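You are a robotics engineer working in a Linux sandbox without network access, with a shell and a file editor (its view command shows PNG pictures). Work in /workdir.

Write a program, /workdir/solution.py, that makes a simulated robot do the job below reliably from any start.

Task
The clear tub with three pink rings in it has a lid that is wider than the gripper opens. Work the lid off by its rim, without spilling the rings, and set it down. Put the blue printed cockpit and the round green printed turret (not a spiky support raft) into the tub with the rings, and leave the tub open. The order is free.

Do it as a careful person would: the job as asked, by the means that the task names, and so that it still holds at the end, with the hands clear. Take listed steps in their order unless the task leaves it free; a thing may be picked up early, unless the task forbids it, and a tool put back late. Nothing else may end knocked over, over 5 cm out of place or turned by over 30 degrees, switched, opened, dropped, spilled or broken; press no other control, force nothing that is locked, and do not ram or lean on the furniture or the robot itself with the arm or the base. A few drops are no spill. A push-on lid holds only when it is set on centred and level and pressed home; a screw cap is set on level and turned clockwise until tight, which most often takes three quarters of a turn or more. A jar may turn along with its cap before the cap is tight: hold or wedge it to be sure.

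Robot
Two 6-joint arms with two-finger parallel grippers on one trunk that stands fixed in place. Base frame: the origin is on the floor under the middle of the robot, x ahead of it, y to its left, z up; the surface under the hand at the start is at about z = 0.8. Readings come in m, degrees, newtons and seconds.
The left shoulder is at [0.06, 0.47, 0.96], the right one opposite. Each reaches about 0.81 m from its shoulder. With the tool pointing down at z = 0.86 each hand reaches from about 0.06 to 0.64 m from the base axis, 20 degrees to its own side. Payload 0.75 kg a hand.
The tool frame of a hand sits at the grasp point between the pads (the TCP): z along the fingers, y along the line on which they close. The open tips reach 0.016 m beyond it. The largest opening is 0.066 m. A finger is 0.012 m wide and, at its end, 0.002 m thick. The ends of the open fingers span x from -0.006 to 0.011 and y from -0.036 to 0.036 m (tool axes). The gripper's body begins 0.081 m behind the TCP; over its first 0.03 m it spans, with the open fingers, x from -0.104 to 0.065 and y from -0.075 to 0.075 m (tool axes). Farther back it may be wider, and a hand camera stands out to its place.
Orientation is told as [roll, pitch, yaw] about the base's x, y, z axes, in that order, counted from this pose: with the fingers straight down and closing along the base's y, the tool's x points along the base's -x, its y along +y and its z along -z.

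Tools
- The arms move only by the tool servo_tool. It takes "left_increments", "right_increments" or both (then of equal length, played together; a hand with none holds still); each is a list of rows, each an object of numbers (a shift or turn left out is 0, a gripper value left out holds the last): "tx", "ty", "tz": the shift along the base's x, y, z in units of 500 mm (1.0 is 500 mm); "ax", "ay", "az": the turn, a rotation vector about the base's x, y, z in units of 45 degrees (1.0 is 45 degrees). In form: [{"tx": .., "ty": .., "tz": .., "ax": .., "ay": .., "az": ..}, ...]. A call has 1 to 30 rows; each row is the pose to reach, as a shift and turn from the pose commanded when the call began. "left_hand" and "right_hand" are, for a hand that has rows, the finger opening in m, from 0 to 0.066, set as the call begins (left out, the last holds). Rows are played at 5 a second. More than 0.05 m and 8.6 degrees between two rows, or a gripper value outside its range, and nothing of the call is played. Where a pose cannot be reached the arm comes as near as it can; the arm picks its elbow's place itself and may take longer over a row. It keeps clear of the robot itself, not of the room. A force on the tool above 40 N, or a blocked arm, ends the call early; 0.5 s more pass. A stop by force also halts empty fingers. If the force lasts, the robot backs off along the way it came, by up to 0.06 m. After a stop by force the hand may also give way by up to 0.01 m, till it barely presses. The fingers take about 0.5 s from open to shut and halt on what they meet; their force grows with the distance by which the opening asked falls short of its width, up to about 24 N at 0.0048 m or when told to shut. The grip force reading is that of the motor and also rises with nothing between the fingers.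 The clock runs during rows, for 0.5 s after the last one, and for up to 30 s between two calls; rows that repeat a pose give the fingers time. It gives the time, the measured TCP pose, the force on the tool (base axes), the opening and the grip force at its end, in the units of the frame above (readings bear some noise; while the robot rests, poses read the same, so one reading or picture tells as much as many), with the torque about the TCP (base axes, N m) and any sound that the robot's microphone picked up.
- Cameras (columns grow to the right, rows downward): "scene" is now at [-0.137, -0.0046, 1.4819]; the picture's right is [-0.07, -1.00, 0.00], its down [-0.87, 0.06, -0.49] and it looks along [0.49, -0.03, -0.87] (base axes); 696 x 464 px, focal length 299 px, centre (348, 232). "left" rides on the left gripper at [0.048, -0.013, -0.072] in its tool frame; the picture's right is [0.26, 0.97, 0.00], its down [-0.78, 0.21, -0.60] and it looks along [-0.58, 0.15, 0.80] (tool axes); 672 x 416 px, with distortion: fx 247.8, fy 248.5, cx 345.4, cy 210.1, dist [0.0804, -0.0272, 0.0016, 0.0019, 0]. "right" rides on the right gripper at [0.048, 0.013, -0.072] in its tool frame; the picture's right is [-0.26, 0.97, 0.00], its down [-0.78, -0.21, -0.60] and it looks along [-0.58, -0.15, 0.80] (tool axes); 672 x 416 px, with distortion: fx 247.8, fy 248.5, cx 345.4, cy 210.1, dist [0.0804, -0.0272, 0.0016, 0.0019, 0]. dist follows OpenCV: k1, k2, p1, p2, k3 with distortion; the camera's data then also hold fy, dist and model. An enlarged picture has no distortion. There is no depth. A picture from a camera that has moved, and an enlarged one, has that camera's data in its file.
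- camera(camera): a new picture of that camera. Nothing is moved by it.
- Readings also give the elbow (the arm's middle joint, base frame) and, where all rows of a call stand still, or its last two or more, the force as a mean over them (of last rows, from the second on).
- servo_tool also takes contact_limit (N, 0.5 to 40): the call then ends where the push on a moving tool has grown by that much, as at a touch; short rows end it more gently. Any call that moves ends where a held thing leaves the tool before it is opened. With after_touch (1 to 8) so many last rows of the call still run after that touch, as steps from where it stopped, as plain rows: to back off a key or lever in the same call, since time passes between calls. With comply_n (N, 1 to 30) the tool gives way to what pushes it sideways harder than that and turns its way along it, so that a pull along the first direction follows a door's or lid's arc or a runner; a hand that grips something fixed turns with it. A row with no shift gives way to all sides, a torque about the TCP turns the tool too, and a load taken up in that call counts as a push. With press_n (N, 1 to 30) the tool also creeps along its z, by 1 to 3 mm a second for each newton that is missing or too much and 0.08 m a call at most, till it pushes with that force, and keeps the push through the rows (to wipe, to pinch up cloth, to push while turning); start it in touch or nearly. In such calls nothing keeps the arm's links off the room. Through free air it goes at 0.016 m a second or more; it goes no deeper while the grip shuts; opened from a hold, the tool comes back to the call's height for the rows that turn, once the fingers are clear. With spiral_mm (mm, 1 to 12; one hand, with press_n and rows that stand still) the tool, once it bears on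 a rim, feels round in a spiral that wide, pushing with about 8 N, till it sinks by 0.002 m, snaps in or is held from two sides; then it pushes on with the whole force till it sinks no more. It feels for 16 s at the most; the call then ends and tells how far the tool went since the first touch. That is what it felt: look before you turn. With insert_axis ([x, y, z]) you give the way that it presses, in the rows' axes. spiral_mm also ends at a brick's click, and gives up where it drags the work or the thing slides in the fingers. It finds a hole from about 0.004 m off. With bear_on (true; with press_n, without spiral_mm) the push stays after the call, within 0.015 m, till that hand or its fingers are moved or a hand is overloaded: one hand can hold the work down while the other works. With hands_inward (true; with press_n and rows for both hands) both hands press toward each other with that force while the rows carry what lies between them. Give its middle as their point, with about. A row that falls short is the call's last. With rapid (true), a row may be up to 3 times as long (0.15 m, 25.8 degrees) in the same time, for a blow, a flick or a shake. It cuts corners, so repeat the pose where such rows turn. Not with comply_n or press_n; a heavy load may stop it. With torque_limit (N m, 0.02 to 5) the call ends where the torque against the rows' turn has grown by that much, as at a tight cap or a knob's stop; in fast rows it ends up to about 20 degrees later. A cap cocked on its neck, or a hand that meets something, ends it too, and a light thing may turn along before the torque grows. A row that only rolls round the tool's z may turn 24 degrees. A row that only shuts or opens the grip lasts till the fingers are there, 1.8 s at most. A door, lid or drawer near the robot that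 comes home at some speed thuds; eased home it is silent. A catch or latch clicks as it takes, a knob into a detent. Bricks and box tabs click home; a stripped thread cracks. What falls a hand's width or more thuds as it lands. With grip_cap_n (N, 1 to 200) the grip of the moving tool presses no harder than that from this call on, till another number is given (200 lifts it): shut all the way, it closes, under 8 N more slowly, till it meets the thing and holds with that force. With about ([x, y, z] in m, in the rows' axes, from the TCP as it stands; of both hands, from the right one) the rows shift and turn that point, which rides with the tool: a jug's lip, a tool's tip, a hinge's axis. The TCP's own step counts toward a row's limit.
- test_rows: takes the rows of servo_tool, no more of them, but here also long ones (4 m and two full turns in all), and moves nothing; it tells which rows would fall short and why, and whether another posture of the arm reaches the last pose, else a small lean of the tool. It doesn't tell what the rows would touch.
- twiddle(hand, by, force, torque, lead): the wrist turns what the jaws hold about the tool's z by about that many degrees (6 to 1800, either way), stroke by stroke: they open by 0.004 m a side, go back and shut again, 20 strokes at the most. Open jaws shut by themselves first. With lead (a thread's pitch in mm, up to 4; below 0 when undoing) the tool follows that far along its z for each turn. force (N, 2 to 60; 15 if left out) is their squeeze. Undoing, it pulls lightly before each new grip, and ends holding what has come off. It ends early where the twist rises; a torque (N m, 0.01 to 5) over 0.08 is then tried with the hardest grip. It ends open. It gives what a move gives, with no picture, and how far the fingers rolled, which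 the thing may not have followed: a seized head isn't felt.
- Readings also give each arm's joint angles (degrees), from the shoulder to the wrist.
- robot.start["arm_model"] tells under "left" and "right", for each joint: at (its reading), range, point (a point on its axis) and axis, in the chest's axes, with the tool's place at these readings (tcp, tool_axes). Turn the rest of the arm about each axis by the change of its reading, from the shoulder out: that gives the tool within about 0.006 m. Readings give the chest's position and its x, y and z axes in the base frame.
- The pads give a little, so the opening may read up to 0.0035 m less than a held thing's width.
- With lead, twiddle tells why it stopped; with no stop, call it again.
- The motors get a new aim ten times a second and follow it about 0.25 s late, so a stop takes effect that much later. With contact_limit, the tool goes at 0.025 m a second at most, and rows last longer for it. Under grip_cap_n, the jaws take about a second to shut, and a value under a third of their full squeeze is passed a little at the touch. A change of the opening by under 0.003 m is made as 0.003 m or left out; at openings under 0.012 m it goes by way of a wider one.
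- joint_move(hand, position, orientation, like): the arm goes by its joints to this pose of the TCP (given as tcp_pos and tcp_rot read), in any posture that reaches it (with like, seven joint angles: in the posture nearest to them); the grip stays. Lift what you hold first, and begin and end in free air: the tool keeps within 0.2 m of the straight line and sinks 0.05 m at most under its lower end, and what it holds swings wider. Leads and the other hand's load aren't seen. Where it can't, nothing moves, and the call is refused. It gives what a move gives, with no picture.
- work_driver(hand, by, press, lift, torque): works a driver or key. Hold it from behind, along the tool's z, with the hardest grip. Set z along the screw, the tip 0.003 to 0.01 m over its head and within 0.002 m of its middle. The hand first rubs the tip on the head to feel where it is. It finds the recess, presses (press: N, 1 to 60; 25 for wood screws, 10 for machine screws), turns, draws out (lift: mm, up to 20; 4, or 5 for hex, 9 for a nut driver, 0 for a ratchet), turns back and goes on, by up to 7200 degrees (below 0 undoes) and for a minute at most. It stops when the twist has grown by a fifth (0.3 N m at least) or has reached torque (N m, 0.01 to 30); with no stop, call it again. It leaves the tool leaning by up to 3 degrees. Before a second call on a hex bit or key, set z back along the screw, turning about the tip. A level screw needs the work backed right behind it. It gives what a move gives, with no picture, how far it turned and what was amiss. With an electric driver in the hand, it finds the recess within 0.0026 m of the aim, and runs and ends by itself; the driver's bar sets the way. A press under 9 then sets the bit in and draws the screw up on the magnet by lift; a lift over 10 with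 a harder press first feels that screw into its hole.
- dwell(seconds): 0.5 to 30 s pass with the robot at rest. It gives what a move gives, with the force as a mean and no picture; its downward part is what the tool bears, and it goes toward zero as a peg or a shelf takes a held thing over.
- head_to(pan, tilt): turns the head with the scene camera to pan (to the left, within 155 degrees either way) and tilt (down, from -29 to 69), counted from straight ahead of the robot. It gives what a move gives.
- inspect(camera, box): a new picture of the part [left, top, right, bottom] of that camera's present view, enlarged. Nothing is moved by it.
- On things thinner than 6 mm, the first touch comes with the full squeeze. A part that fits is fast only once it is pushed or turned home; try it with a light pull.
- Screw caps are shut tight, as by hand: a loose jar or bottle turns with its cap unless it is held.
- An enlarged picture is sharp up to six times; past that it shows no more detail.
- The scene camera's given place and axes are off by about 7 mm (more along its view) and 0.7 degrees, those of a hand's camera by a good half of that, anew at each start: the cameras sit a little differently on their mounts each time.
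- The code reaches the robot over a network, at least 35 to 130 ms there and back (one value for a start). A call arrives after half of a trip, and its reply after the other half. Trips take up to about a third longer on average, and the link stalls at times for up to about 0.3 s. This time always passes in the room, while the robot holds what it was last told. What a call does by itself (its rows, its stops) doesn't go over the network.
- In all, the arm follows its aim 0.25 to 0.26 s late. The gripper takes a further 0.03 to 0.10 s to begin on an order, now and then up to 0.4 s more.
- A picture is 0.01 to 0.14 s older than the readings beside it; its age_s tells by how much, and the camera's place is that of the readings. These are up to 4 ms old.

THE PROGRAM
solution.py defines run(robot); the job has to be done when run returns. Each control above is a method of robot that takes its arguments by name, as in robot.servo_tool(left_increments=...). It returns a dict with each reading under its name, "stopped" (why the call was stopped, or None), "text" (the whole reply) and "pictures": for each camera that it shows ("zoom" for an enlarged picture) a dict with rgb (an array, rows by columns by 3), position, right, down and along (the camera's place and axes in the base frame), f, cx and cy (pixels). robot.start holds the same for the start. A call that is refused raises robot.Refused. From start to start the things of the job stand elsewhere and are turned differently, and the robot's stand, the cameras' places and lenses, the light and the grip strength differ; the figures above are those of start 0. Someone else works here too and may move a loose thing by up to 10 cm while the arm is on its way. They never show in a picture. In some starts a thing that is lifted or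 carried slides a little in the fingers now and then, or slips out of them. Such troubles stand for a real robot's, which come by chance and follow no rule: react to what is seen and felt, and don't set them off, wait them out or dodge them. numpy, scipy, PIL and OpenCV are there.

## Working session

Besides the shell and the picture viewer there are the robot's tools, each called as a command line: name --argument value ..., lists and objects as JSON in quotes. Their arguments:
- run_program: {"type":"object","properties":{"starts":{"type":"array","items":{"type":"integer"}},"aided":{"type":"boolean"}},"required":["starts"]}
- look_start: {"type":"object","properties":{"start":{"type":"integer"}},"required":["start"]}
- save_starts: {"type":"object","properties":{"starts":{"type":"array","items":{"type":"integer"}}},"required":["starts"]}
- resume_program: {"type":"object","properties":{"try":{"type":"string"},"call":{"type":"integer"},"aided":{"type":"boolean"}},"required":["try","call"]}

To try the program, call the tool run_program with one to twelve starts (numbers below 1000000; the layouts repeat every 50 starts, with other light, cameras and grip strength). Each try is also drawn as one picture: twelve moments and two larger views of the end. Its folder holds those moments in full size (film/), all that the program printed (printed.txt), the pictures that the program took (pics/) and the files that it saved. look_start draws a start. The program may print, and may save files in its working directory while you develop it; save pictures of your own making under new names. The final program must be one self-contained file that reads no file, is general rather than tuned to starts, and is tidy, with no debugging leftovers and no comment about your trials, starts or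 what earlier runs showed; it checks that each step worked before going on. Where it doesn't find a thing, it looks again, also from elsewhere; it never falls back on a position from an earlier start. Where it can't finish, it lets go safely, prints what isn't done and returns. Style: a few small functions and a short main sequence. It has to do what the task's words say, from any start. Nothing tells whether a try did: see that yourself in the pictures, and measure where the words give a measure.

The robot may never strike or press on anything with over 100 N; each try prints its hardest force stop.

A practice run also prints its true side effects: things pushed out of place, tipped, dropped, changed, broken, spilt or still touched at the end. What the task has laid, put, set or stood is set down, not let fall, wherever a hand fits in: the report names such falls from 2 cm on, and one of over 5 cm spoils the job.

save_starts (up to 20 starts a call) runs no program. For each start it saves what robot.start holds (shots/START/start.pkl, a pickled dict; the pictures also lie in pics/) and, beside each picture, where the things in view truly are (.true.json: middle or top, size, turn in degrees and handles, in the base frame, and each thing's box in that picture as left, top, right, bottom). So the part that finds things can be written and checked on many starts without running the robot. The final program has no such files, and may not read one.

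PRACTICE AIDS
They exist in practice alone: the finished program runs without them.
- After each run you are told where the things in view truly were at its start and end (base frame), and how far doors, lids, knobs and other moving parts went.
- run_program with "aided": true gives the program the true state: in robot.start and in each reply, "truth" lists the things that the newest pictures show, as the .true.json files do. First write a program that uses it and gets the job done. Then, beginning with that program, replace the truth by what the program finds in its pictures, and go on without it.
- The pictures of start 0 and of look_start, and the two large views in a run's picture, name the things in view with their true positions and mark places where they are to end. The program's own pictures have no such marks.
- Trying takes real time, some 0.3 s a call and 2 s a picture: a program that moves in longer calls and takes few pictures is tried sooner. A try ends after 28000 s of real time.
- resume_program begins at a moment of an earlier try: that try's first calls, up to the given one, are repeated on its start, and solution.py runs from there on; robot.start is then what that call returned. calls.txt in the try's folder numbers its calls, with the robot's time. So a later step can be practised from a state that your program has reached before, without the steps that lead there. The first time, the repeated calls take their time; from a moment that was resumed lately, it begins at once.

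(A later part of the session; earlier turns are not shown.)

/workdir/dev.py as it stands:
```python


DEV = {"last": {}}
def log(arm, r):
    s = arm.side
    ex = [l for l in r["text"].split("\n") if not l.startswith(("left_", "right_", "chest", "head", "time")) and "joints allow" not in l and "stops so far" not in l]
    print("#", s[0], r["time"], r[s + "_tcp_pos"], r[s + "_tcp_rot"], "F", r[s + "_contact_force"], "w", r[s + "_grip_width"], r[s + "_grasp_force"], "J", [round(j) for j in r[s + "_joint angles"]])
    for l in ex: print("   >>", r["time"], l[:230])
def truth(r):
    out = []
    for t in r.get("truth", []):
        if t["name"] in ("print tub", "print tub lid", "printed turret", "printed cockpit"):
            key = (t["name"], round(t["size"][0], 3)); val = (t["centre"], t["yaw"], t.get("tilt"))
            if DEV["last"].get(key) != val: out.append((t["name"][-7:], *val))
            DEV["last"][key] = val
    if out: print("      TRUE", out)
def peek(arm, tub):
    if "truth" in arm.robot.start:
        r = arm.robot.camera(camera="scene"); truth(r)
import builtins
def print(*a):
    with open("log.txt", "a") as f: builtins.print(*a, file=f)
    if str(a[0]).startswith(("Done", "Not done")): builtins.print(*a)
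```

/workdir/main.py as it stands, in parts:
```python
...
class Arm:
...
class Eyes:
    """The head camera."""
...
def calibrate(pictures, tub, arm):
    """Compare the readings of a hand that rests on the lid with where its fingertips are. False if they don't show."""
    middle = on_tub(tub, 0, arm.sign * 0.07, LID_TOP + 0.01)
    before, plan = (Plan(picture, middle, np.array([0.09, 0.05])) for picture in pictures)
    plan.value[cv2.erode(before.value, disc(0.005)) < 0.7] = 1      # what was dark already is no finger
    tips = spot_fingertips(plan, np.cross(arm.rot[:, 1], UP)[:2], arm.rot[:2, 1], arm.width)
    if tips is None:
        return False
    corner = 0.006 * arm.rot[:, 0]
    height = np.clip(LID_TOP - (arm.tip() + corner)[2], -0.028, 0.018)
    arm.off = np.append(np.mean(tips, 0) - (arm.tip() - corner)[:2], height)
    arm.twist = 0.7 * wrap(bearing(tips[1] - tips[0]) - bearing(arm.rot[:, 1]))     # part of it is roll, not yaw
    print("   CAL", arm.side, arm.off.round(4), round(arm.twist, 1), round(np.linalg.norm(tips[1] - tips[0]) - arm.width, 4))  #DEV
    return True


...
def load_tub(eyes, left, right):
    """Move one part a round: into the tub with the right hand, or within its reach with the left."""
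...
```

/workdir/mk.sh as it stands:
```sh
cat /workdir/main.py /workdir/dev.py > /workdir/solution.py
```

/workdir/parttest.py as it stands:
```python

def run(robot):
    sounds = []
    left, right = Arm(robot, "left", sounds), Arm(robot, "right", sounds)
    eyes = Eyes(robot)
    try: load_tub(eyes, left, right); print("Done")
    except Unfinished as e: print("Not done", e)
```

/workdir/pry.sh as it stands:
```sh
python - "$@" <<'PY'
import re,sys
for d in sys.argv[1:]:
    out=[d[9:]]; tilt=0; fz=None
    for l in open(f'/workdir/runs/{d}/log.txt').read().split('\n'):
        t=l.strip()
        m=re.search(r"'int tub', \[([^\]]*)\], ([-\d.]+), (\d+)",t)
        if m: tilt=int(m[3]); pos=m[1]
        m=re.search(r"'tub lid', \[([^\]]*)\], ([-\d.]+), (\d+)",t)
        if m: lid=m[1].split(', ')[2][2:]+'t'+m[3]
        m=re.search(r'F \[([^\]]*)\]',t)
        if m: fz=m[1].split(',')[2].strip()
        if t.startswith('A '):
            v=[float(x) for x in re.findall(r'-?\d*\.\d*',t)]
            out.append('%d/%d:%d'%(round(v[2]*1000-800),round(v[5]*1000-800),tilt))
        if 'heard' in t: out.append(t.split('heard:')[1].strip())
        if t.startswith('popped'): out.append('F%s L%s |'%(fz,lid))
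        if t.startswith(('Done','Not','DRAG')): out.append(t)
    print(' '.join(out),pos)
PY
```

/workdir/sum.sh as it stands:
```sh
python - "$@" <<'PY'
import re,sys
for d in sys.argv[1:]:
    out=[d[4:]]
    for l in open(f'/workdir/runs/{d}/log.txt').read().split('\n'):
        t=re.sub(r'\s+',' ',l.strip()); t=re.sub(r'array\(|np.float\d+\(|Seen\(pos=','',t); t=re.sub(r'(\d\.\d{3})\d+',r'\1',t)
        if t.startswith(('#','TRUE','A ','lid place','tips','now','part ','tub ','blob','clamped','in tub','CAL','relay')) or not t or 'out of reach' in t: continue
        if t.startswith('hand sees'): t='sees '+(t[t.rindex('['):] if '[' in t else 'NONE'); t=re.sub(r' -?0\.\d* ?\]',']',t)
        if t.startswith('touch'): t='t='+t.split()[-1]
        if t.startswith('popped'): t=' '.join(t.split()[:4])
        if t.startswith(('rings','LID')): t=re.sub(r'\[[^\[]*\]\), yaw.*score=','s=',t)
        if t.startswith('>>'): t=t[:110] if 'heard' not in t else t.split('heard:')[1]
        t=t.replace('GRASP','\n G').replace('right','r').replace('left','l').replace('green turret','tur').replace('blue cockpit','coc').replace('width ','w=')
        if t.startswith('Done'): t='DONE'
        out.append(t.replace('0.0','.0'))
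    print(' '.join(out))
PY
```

run_program --starts '[257958,360,410,363,383,386,354,5033]' --aided true

```text
start 257958: the program ran to its end; ended at 143 s after 138 calls; force stops 0; side effects: none; picture: runs/058_start257958/film.png
truly, at the start (base frame, m): print tub middle [0.38, -0.2, 0.836], turned -90.0 degrees; printed cockpit middle [0.352, 0.168, 0.812], turned -38.0 degrees; printed turret middle [0.562, 0.015, 0.814], turned -23.0 degrees; print tub lid middle [0.38, -0.2, 0.87], turned -90.0 degrees; printed collar middle [0.343, -0.253, 0.825], turned -91.0 degrees; printed collar middle [0.343, -0.201, 0.825], turned -91.0 degrees; printed collar middle [0.344, -0.149, 0.825], turned -91.0 degrees; support raft middle [0.535, -0.425, 0.812], turned -50.0 degrees; printed hull middle [0.6, -0.33, 0.815], turned -90.0 degrees; plastic scraper middle [0.598, -0.16, 0.803], turned -15.0 degrees; support raft middle [0.535, 0.105, 0.81], turned -110.0 degrees; turret print middle [0.64, 0.032, 0.921], turned -90.0 degrees; cockpit print middle [0.64, -0.03, 0.918], turned -90.0 degrees; beaker middle [0.64, -0.5, 0.845], turned -90.0 degrees; loaded build plate middle [0.64, 0.0, 0.856], turned -90.0 degrees; masking tape middle [0.54, -0.575, 0.809], turned -90.0 degrees
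truly, at the end (base frame, m): print tub middle [0.381, -0.194, 0.836], turned -91.0 degrees; printed cockpit middle [0.352, 0.168, 0.812], turned -38.0 degrees; printed turret middle [0.562, 0.015, 0.814], turned -23.0 degrees; print tub lid middle [0.383, -0.432, 0.805], turned -91.0 degrees; printed collar middle [0.343, -0.247, 0.825], turned -92.0 degrees; support raft middle [0.535, -0.425, 0.812], turned -50.0 degrees; printed collar middle [0.344, -0.195, 0.825], turned -92.0 degrees; masking tape middle [0.54, -0.575, 0.809], turned -90.0 degrees; printed collar middle [0.346, -0.143, 0.825], turned -92.0 degrees; printed collar middle [0.57, 0.56, 0.813], turned -50.0 degrees; sponge middle [0.56, -0.66, 0.816]; beaker middle [0.64, -0.5, 0.845], turned -90.0 degrees; printed hull middle [0.6, -0.33, 0.815], turned -90.0 degrees
truly, parts that move: kitchen scale tare button slides from 0 (shut) to 2 (open) mm: -0 at the start, -0 to -0 on the way, -0 at the end; stirrer knob turns from 0 (shut) to 180 (open) degrees: 0 at the start, 0 to 0 on the way, 0 at the end
Done True ['pop']

start 360: the program ran to its end; ended at 192 s after 164 calls; force stops 0; side effects: none; picture: runs/058_start360/film.png
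truly, at the start (base frame, m): print tub middle [0.43, -0.2, 0.836], turned -90.0 degrees; printed cockpit middle [0.336, 0.071, 0.812], turned -162.0 degrees; printed turret middle [0.557, -0.052, 0.814], turned -82.0 degrees; print tub lid middle [0.43, -0.2, 0.87], turned -90.0 degrees; printed collar middle [0.393, -0.253, 0.825], turned -91.0 degrees; printed collar middle [0.393, -0.201, 0.825], turned -91.0 degrees; printed collar middle [0.394, -0.149, 0.825], turned -91.0 degrees; support raft middle [0.585, -0.425, 0.812], turned -50.0 degrees; printed hull middle [0.65, -0.33, 0.815], turned -90.0 degrees; support raft middle [0.585, 0.105, 0.81], turned -110.0 degrees; masking tape middle [0.59, -0.575, 0.809], turned -90.0 degrees; beaker middle [0.69, -0.5, 0.845], turned -90.0 degrees; plastic scraper middle [0.648, -0.16, 0.803], turned -15.0 degrees; turret print middle [0.69, 0.032, 0.921], turned -90.0 degrees
truly, at the end (base frame, m): print tub middle [0.429, -0.197, 0.836], turned -89.0 degrees; printed cockpit middle [0.336, 0.071, 0.812], turned -162.0 degrees; printed turret middle [0.557, -0.052, 0.814], turned -82.0 degrees; print tub lid middle [0.432, -0.452, 0.805], turned -89.0 degrees; printed collar middle [0.392, -0.251, 0.825], turned -90.0 degrees; printed collar middle [0.393, -0.199, 0.825], turned -90.0 degrees; support raft middle [0.585, -0.425, 0.812], turned -50.0 degrees; printed collar middle [0.393, -0.146, 0.825], turned -90.0 degrees; masking tape middle [0.59, -0.575, 0.809], turned -90.0 degrees
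truly, parts that move: kitchen scale tare button slides from 0 (shut) to 2 (open) mm: -0 at the start, -0 to -0 on the way, -0 at the end; stirrer knob turns from 0 (shut) to 180 (open) degrees: 0 at the start, 0 to 0 on the way, 0 at the end
Done True ['pop']

start 410: the program ran to its end; ended at 156 s after 144 calls; force stops 0; side effects: none; picture: runs/058_start410/film.png
truly, at the start (base frame, m): print tub middle [0.43, -0.2, 0.836], turned -90.0 degrees; printed cockpit middle [0.336, 0.071, 0.812], turned -162.0 degrees; printed turret middle [0.557, -0.052, 0.814], turned -82.0 degrees; printed collar middle [0.394, -0.149, 0.825], turned -91.0 degrees; print tub lid middle [0.43, -0.2, 0.87], turned -90.0 degrees; printed collar middle [0.393, -0.253, 0.825], turned -91.0 degrees; printed collar middle [0.393, -0.201, 0.825], turned -91.0 degrees; support raft middle [0.585, 0.105, 0.81], turned -110.0 degrees; turret print middle [0.69, 0.032, 0.921], turned -90.0 degrees; cockpit print middle [0.69, -0.03, 0.918], turned -90.0 degrees; loaded build plate middle [0.69, 0.0, 0.856], turned -90.0 degrees
truly, at the end (base frame, m): print tub middle [0.43, -0.2, 0.836], turned -89.0 degrees; printed cockpit middle [0.336, 0.071, 0.812], turned -162.0 degrees; printed turret middle [0.557, -0.052, 0.814], turned -82.0 degrees; print tub lid middle [0.436, -0.453, 0.805], turned -88.0 degrees; printed collar middle [0.394, -0.255, 0.825], turned -90.0 degrees; printed collar middle [0.394, -0.203, 0.825], turned -90.0 degrees; support raft middle [0.585, -0.425, 0.812], turned -50.0 degrees; printed collar middle [0.393, -0.151, 0.825], turned -90.0 degrees; masking tape middle [0.59, -0.575, 0.809], turned -90.0 degrees
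truly, parts that move: kitchen scale tare button slides from 0 (shut) to 2 (open) mm: -0 at the start, -0 to -0 on the way, -0 at the end; stirrer knob turns from 0 (shut) to 180 (open) degrees: 0 at the start, 0 to 0 on the way, 0 at the end
Done True ['pop']

start 363: the program ran to its end; ended at 143 s after 144 calls; force stops 0; side effects: none; picture: runs/058_start363/film.png
truly, at the start (base frame, m): print tub middle [0.43, -0.1, 0.836], turned -90.0 degrees; printed cockpit middle [0.546, 0.071, 0.812], turned 169.0 degrees; printed turret middle [0.603, 0.046, 0.814], turned 112.0 degrees; print tub lid middle [0.43, -0.1, 0.87], turned -90.0 degrees; printed collar middle [0.393, -0.153, 0.825], turned -91.0 degrees; printed collar middle [0.393, -0.101, 0.825], turned -91.0 degrees; printed collar middle [0.394, -0.049, 0.825], turned -91.0 degrees; support raft middle [0.585, -0.325, 0.812], turned -50.0 degrees; printed hull middle [0.65, -0.23, 0.815], turned -90.0 degrees; plastic scraper middle [0.648, -0.059, 0.803], turned -15.0 degrees; masking tape middle [0.59, -0.475, 0.809], turned -90.0 degrees; beaker middle [0.69, -0.4, 0.845], turned -90.0 degrees
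truly, at the end (base frame, m): print tub middle [0.435, -0.09, 0.836], turned -88.0 degrees; printed cockpit middle [0.546, 0.071, 0.812], turned 169.0 degrees; printed turret middle [0.603, 0.046, 0.814], turned 112.0 degrees; print tub lid middle [0.449, -0.332, 0.805], turned -88.0 degrees; masking tape middle [0.59, -0.475, 0.809], turned -90.0 degrees; printed collar middle [0.399, -0.144, 0.825], turned -89.0 degrees; support raft middle [0.585, -0.325, 0.812], turned -50.0 degrees; sponge middle [0.61, -0.56, 0.816]
truly, parts that move: kitchen scale tare button slides from 0 (shut) to 2 (open) mm: -0 at the start, -0 to -0 on the way, -0 at the end; stirrer knob turns from 0 (shut) to 180 (open) degrees: 0 at the start, 0 to 0 on the way, 0 at the end
Done True ['pop']

start 383: the program ran to its end; ended at 145 s after 144 calls; force stops 0; side effects: none; picture: runs/058_start383/film.png
truly, at the start (base frame, m): print tub middle [0.43, -0.15, 0.836], turned -90.0 degrees; printed cockpit middle [0.391, 0.086, 0.812], turned -115.0 degrees; printed turret middle [0.496, 0.221, 0.814], turned 33.0 degrees; print tub lid middle [0.43, -0.15, 0.87], turned -90.0 degrees; printed collar middle [0.393, -0.203, 0.825], turned -91.0 degrees; printed collar middle [0.393, -0.151, 0.825], turned -91.0 degrees; printed collar middle [0.394, -0.099, 0.825], turned -91.0 degrees; support raft middle [0.585, 0.155, 0.81], turned -110.0 degrees; turret print middle [0.69, 0.082, 0.921], turned -90.0 degrees; cockpit print middle [0.69, 0.02, 0.918], turned -90.0 degrees; loaded build plate middle [0.69, 0.05, 0.856], turned -90.0 degrees; printed cockpit middle [0.67, 0.26, 0.814], turned -70.0 degrees
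truly, at the end (base frame, m): print tub middle [0.433, -0.145, 0.836], turned -89.0 degrees; printed cockpit middle [0.391, 0.086, 0.812], turned -115.0 degrees; printed turret middle [0.496, 0.221, 0.814], turned 33.0 degrees; print tub lid middle [0.44, -0.396, 0.805], turned -89.0 degrees; printed collar middle [0.397, -0.198, 0.825], turned -90.0 degrees; support raft middle [0.585, -0.375, 0.812], turned -50.0 degrees; printed collar middle [0.396, -0.147, 0.825], turned -90.0 degrees; masking tape middle [0.59, -0.525, 0.809], turned -90.0 degrees; printed collar middle [0.396, -0.095, 0.825], turned -90.0 degrees; sponge middle [0.61, -0.61, 0.816]
truly, parts that move: kitchen scale tare button slides from 0 (shut) to 2 (open) mm: -0 at the start, -0 to -0 on the way, -0 at the end; stirrer knob turns from 0 (shut) to 180 (open) degrees: 0 at the start, 0 to 0 on the way, 0 at the end
Done True ['pop']

start 386: the program ran to its end; ended at 144 s after 139 calls; force stops 0; side effects: none; picture: runs/058_start386/film.png
truly, at the start (base frame, m): print tub middle [0.38, -0.15, 0.836], turned -90.0 degrees; printed cockpit middle [0.371, 0.059, 0.812], turned 36.0 degrees; printed turret middle [0.45, 0.16, 0.814], turned -72.0 degrees; print tub lid middle [0.38, -0.15, 0.87], turned -90.0 degrees; printed collar middle [0.343, -0.151, 0.825], turned -91.0 degrees; printed collar middle [0.344, -0.099, 0.825], turned -91.0 degrees; printed collar middle [0.343, -0.203, 0.825], turned -91.0 degrees; support raft middle [0.535, 0.155, 0.81], turned -110.0 degrees; plastic scraper middle [0.598, -0.11, 0.803], turned -15.0 degrees; turret print middle [0.64, 0.082, 0.921], turned -90.0 degrees; cockpit print middle [0.64, 0.02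, 0.918], turned -90.0 degrees; printed hull middle [0.6, -0.28, 0.815], turned -90.0 degrees; support raft middle [0.535, -0.375, 0.812], turned -50.0 degrees; loaded build plate middle [0.64, 0.05, 0.856], turned -90.0 degrees
truly, at the end (base frame, m): print tub middle [0.382, -0.148, 0.836], turned -88.0 degrees; printed cockpit middle [0.371, 0.059, 0.812], turned 36.0 degrees; printed turret middle [0.45, 0.16, 0.814], turned -72.0 degrees; print tub lid middle [0.386, -0.396, 0.805], turned -89.0 degrees; printed collar middle [0.346, -0.203, 0.825], turned -89.0 degrees; support raft middle [0.535, -0.375, 0.812], turned -50.0 degrees; masking tape middle [0.54, -0.525, 0.809], turned -90.0 degrees; printed collar middle [0.345, -0.151, 0.825], turned -89.0 degrees; sponge middle [0.56, -0.61, 0.816]; printed collar middle [0.57, 0.61, 0.813], turned -50.0 degrees; beaker middle [0.64, -0.45, 0.845], turned -90.0 degrees; printed collar middle [0.344, -0.099, 0.825], turned -89.0 degrees; printed hull middle [0.6, -0.28, 0.815], turned -90.0 degrees
truly, parts that move: kitchen scale tare button slides from 0 (shut) to 2 (open) mm: -0 at the start, -0 to -0 on the way, -0 at the end; stirrer knob turns from 0 (shut) to 180 (open) degrees: 0 at the start, 0 to 0 on the way, 0 at the end
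Done True ['pop']

start 354: the program ran to its end; ended at 140 s after 140 calls; force stops 0; side effects: none; picture: runs/058_start354/film.png
truly, at the start (base frame, m): print tub middle [0.38, -0.1, 0.836], turned -90.0 degrees; printed cockpit middle [0.345, 0.037, 0.812], turned 180.0 degrees; printed turret middle [0.491, 0.271, 0.814], turned 19.0 degrees; print tub lid middle [0.38, -0.1, 0.87], turned -90.0 degrees; printed collar middle [0.343, -0.101, 0.825], turned -91.0 degrees; printed collar middle [0.344, -0.049, 0.825], turned -91.0 degrees; printed collar middle [0.343, -0.153, 0.825], turned -91.0 degrees; support raft middle [0.535, 0.205, 0.81], turned -110.0 degrees; cockpit print middle [0.64, 0.07, 0.918], turned -90.0 degrees; turret print middle [0.64, 0.132, 0.921], turned -90.0 degrees; loaded build plate middle [0.64, 0.1, 0.856], turned -90.0 degrees; plastic scraper middle [0.598, -0.06, 0.803], turned -15.0 degrees
truly, at the end (base frame, m): print tub middle [0.384, -0.101, 0.836], turned -90.0 degrees; printed cockpit middle [0.343, 0.06, 0.812], turned -177.0 degrees; printed turret middle [0.491, 0.271, 0.814], turned 19.0 degrees; print tub lid middle [0.388, -0.389, 0.805], turned -89.0 degrees; masking tape middle [0.54, -0.475, 0.809], turned -90.0 degrees; support raft middle [0.535, -0.325, 0.812], turned -50.0 degrees; printed collar middle [0.347, -0.154, 0.825], turned -91.0 degrees; sponge middle [0.56, -0.56, 0.816]; printed collar middle [0.348, -0.102, 0.825], turned -91.0 degrees; beaker middle [0.64, -0.4, 0.845], turned -90.0 degrees; support raft middle [0.535, 0.205, 0.81], turned -110.0 degrees; printed collar middle [0.57, 0.66, 0.813], turned -50.0 degrees
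truly, parts that move: kitchen scale tare button slides from 0 (shut) to 2 (open) mm: -0 at the start, -0 to -0 on the way, -0 at the end; stirrer knob turns from 0 (shut) to 180 (open) degrees: 0 at the start, 0 to 0 on the way, 0 at the end
Done True ['pop']

start 5033: the program ran to its end; ended at 146 s after 146 calls; force stops 0; side effects: none; picture: runs/058_start5033/film.png
truly, at the start (base frame, m): print tub middle [0.43, -0.15, 0.836], turned -90.0 degrees; printed cockpit middle [0.391, 0.086, 0.812], turned -115.0 degrees; printed turret middle [0.496, 0.221, 0.814], turned 33.0 degrees; print tub lid middle [0.43, -0.15, 0.87], turned -90.0 degrees; printed collar middle [0.393, -0.151, 0.825], turned -91.0 degrees; printed collar middle [0.393, -0.203, 0.825], turned -91.0 degrees; printed collar middle [0.394, -0.099, 0.825], turned -91.0 degrees; support raft middle [0.585, 0.155, 0.81], turned -110.0 degrees; support raft middle [0.585, -0.375, 0.812], turned -50.0 degrees; plastic scraper middle [0.648, -0.11, 0.803], turned -15.0 degrees; turret print middle [0.69, 0.082, 0.921], turned -90.0 degrees; printed hull middle [0.65, -0.28, 0.815], turned -90.0 degrees; cockpit print middle [0.69, 0.02, 0.918], turned -90.0 degrees
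truly, at the end (base frame, m): print tub middle [0.431, -0.143, 0.836], turned -90.0 degrees; printed cockpit middle [0.391, 0.086, 0.812], turned -115.0 degrees; printed turret middle [0.496, 0.221, 0.814], turned 33.0 degrees; print tub lid middle [0.447, -0.391, 0.805], turned -89.0 degrees; printed collar middle [0.393, -0.196, 0.825], turned -91.0 degrees; printed collar middle [0.394, -0.145, 0.825], turned -91.0 degrees; support raft middle [0.585, -0.375, 0.812], turned -50.0 degrees; masking tape middle [0.59, -0.525, 0.809], turned -90.0 degrees; printed collar middle [0.395, -0.092, 0.825], turned -91.0 degrees; sponge middle [0.61, -0.61, 0.816]
truly, parts that move: kitchen scale tare button slides from 0 (shut) to 2 (open) mm: -0 at the start, -0 to -0 on the way, -0 at the end; stirrer knob turns from 0 (shut) to 180 (open) degrees: 0 at the start, 0 to 0 on the way, 0 at the end
Done True ['pop']
```

```bash
cd /workdir && ./pry.sh $(ls runs | grep ^058); grep -h '>>' runs/058_*/log.txt | grep -v heard | cut -c1-200; grep CAL runs/058_*/log.txt | grep right
```

```text
257958 36/39:1 34/41:0 34/44:0 31/45:0 30/48:0 pop 27/49:0 28/54:0 28/57:0 30/63:1 F3.7 L876t4 | Done True ['pop'] 0.381, -0.194, 0.836
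354 34/37:0 33/40:0 33/43:0 32/46:0 31/49:0 29/50:0 pop 28/54:0 28/57:0 28/62:0 F3.6 L875t3 | Done True ['pop'] 0.384, -0.101, 0.836
360 33/36:0 33/40:0 33/43:0 33/47:0 33/50:0 32/53:0 30/54:0 pop 29/57:0 29/61:0 F8.8 L873t2 | Done True ['pop'] 0.429, -0.197, 0.836
363 37/40:0 34/41:0 32/42:0 31/45:0 30/48:0 29/52:0 28/53:0 27/57:0 pop 26/59:0 27/63:0 F6.0 L873t2 | Done True ['pop'] 0.435, -0.09, 0.836
383 34/37:1 33/40:1 33/43:1 33/47:1 32/50:0 30/51:0 28/52:0 28/57:3 pop 26/58:2 26/62:2 F4.8 L877t2 | Done True ['pop'] 0.433, -0.145, 0.836
386 37/40:2 33/39:1 32/42:0 32/46:0 32/49:0 32/53:0 32/55:0 pop 32/60:0 32/64:0 F7.0 L874t2 | Done True ['pop'] 0.382, -0.148, 0.836
410 40/42:2 36/42:1 34/44:0 34/47:0 33/50:0 32/52:0 30/54:0 pop 28/56:0 28/60:0 28/64:0 F5.6 L874t2 | Done True ['pop'] 0.43, -0.2, 0.836
5033 34/38:1 34/41:1 34/44:1 32/46:0 31/49:0 30/52:0 28/52:0 26/54:1 27/59:3 28/62:5 pop 24/64:2 F6.5 L878t1 | Done True ['pop'] 0.431, -0.143, 0.836
runs/058_start257958/log.txt:   CAL right [-0.0456  0.0178 -0.0198] 4.9 0.0013
runs/058_start354/log.txt:   CAL right [ 0.0192 -0.0208  0.0014] -4.9 0.0019
runs/058_start360/log.txt:   CAL right [-0.0168  0.0068 -0.0034] -1.8 0.0
runs/058_start363/log.txt:   CAL right [-0.0435  0.0203 -0.019 ] 6.4 0.0016
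runs/058_start383/log.txt:   CAL right [-0.005  -0.0124  0.0025] -3.3 0.001
runs/058_start386/log.txt:   CAL right [-0.0068 -0.0124 -0.0048] -2.6 0.0061
runs/058_start410/log.txt:   CAL right [ 0.0058 -0.0143 -0.0034] -1.6 0.0041
runs/058_start5033/log.txt:   CAL right [ 0.0064 -0.0116  0.0029] -3.2 0.0019
```

```bash
cd /workdir && sed -i 's/     # part of it is roll, not yaw/     # rough, so trusted in part/' main.py && cat main.py dev.py parttest.py > solution.py
```

```text
(no output)
```

resume_program --try "054_start283" --call 188 --aided true

```text
start 283: the program crashed; ended at 176 s after 0 calls; force stops 0; side effects: none; picture: runs/059_start283/film.png
truly, at the start (base frame, m): print tub middle [0.43, -0.15, 0.836], turned -90.0 degrees; printed cockpit middle [0.391, 0.086, 0.812], turned -115.0 degrees; printed turret middle [0.496, 0.221, 0.814], turned 33.0 degrees; print tub lid middle [0.43, -0.15, 0.87], turned -90.0 degrees; printed collar middle [0.393, -0.203, 0.825], turned -91.0 degrees; printed collar middle [0.393, -0.151, 0.825], turned -91.0 degrees; printed collar middle [0.394, -0.099, 0.825], turned -91.0 degrees; support raft middle [0.585, 0.155, 0.81], turned -110.0 degrees; turret print middle [0.69, 0.082, 0.921], turned -90.0 degrees; cockpit print middle [0.69, 0.02, 0.918], turned -90.0 degrees
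truly, at the end (base frame, m): print tub middle [0.427, -0.138, 0.836], turned -90.0 degrees; printed cockpit middle [0.391, 0.086, 0.812], turned -115.0 degrees; printed turret middle [0.496, 0.221, 0.814], turned 33.0 degrees; print tub lid middle [0.443, -0.38, 0.805], turned -88.0 degrees; support raft middle [0.585, -0.375, 0.812], turned -50.0 degrees; printed collar middle [0.48, -0.191, 0.825], turned -90.0 degrees; masking tape middle [0.59, -0.525, 0.809], turned -90.0 degrees; printed collar middle [0.48, -0.138, 0.825], turned -90.0 degrees; sponge middle [0.61, -0.61, 0.816]
truly, parts that move: kitchen scale tare button slides from 0 (shut) to 2 (open) mm: -0 at the start, -0 to -0 on the way, -0 at the end; stirrer knob turns from 0 (shut) to 180 (open) degrees: 0 at the start, 0 to 0 on the way, 0 at the end
Traceback (most recent call last):
  File "solution.py", line 964, in run
    left, right = Arm(robot, "left", sounds), Arm(robot, "right", sounds)
                  ~~~^^^^^^^^^^^^^^^^^^^^^^^
  File "solution.py", line 82, in __init__
    self.mount = camera_error(robot.start["pictures"][side], self)
                              ~~~~~~~~~~~~~~~~~~~~~~~^^^^^^
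KeyError: 'left'
```

```bash
cd /workdir && ./sum.sh $(ls runs | grep ^059); grep -E 'in tub|place' runs/059*/log.txt
```

```text
Traceback (most recent call last):
  File "<stdin>", line 4, in <module>
FileNotFoundError: [Errno 2] No such file or directory: '/workdir/runs/059_start283/log.txt'
grep: runs/059*/log.txt: No such file or directory
```

```bash
cd /workdir && cat > parttest.py <<'E'

def run(robot):
    sounds = []
    start = robot.dwell(seconds=0.5)
    start["pictures"] = {s: robot.camera(camera=s)["pictures"][s] for s in ("left", "right")}
    start["truth"] = []
    robot.start = start
    left, right = Arm(robot, "left", sounds), Arm(robot, "right", sounds)
    eyes = Eyes(robot)
    try: load_tub(eyes, left, right); print("Done")
    except Unfinished as e: print("Not done", e)
E
cat main.py dev.py parttest.py > solution.py
```

```text
(no output)
```

resume_program --try "054_start283" --call 188 --aided true

```text
start 283: the program ran to its end; ended at 391 s after 165 calls; force stops 0; side effects: none; picture: runs/060_start283/film.png
truly, at the start (base frame, m): print tub middle [0.43, -0.15, 0.836], turned -90.0 degrees; printed cockpit middle [0.391, 0.086, 0.812], turned -115.0 degrees; printed turret middle [0.496, 0.221, 0.814], turned 33.0 degrees; print tub lid middle [0.43, -0.15, 0.87], turned -90.0 degrees; printed collar middle [0.393, -0.203, 0.825], turned -91.0 degrees; printed collar middle [0.393, -0.151, 0.825], turned -91.0 degrees; printed collar middle [0.394, -0.099, 0.825], turned -91.0 degrees; support raft middle [0.585, 0.155, 0.81], turned -110.0 degrees; turret print middle [0.69, 0.082, 0.921], turned -90.0 degrees; cockpit print middle [0.69, 0.02, 0.918], turned -90.0 degrees
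truly, at the end (base frame, m): print tub middle [0.424, -0.146, 0.836], turned -91.0 degrees; printed cockpit middle [0.407, -0.121, 0.815], turned -93.0 degrees; printed turret middle [0.406, -0.173, 0.817], turned 34.0 degrees; print tub lid middle [0.443, -0.38, 0.805], turned -88.0 degrees; printed collar middle [0.476, -0.199, 0.825], turned -92.0 degrees; support raft middle [0.585, -0.375, 0.812], turned -50.0 degrees; masking tape middle [0.59, -0.525, 0.809], turned -90.0 degrees; printed collar middle [0.477, -0.146, 0.825], turned -91.0 degrees
truly, parts that move: top drawer slides from 0 (shut) to 340 (open) mm: 0 at the start, 0 to 0 on the way, 0 at the end
Done
```

```bash
cd /workdir && ./sum.sh $(ls runs | grep ^060); grep -E 'in tub|place' runs/060*/log.txt
```

```text
start283 place (-.02, -.027) [ .067 -.001] 
 G l tur .02 [0.501 0.228] 0 -29 tilt0 head [ 0. -.001] sees [-.012 -.009] sees [.002 .002] t=.002 miss .000 .004 w=.035 put l .003 place (-.02, -.027) [ .067 -.001] 
 G l coc .019 [0.394 .092] 0 -24 tilt0 head [-0. 0.] sees [-.013 -.004] sees [.002 .002] t=.002 miss .000 .002 w=.031 put l .002 place (-.02, -.027) [ .067 -.001] 
 G r tur .006 [0.344 .008] 0 -31 tilt0 head [-0. 0.] sees [ .001 -.011] sees [-.001 .001] t=-.002 miss -.002 -.000 w=.035 over tub 0.2 [0. .001] put r .001 place (-.02, .027) [ .068 -.001] 
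 G r coc -.011 [0.418 .042] 16 -62 tilt15 head [-.005 .008] sees [ .001 -.010] sees [-.001 .001] t=-.002 miss -.002 .006 t=-.002 miss .000 .001 w=.029 over tub 0.25 [0. 0.] put r .009 DONE
   in tub [0, 0]
   place (-0.02, -0.027) [ 0.067 -0.001]
   in tub [0, 0]
   place (-0.02, -0.027) [ 0.067 -0.001]
   in tub [0, 0]
   place (-0.02, -0.027) [ 0.067 -0.001]
   in tub [0, 1245]
   place (-0.02, 0.027) [ 0.068 -0.001]
   in tub [1453, 1255]
```

View /workdir/runs/060_start283/film.png

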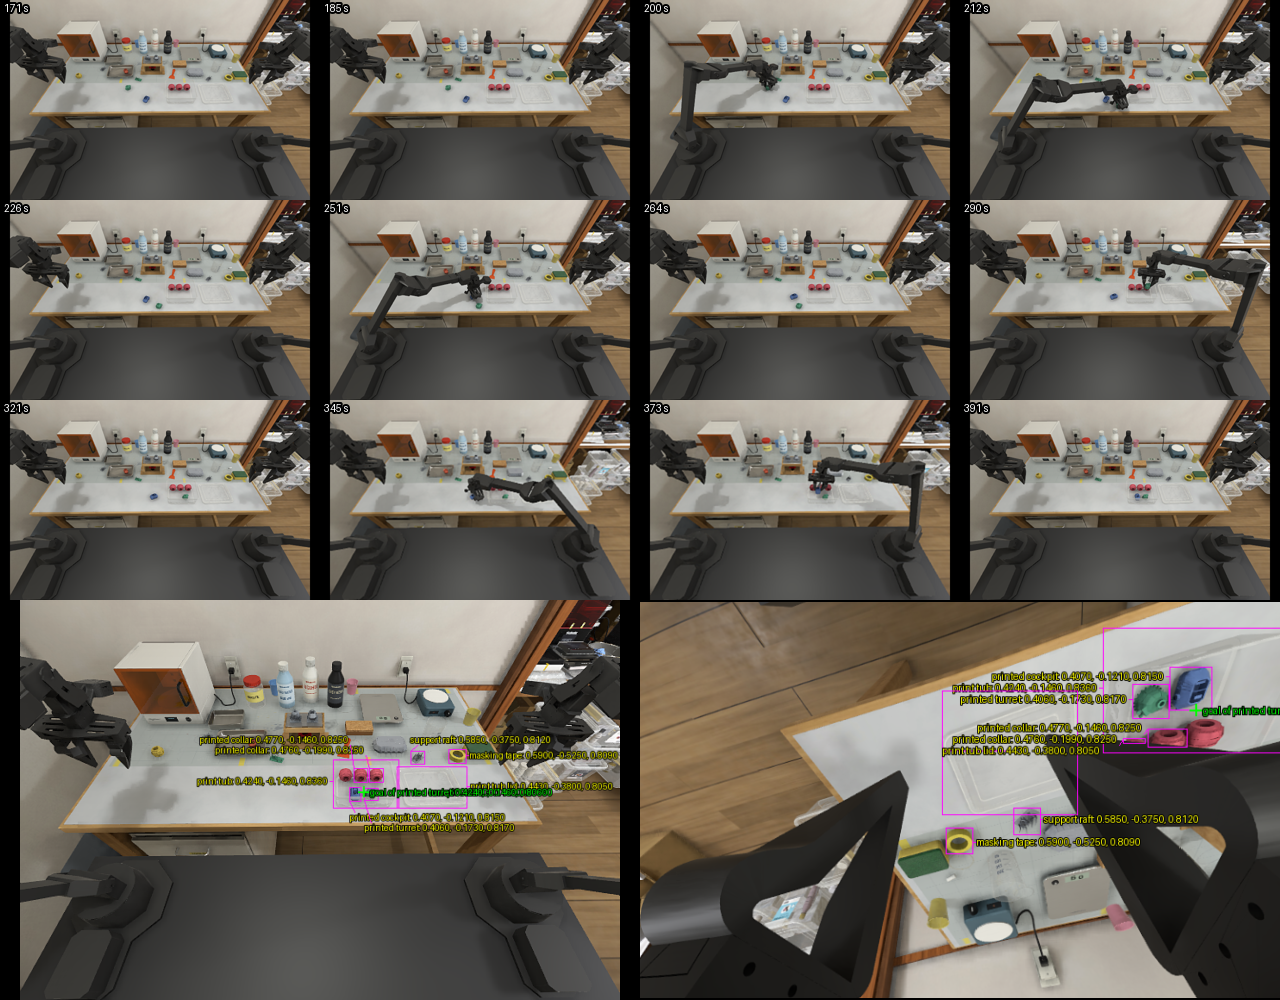

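```bash
cd /workdir && cp main.py main_060.py && ./mk.sh && python -c "
for n in [731208,412310,90563,654337,288133,570001,330252,120705,845612,267815,399917,703430]: print(n%50,end=' ')"
```

```text
8 10 13 37 33 1 2 5 12 15 17 30 
```

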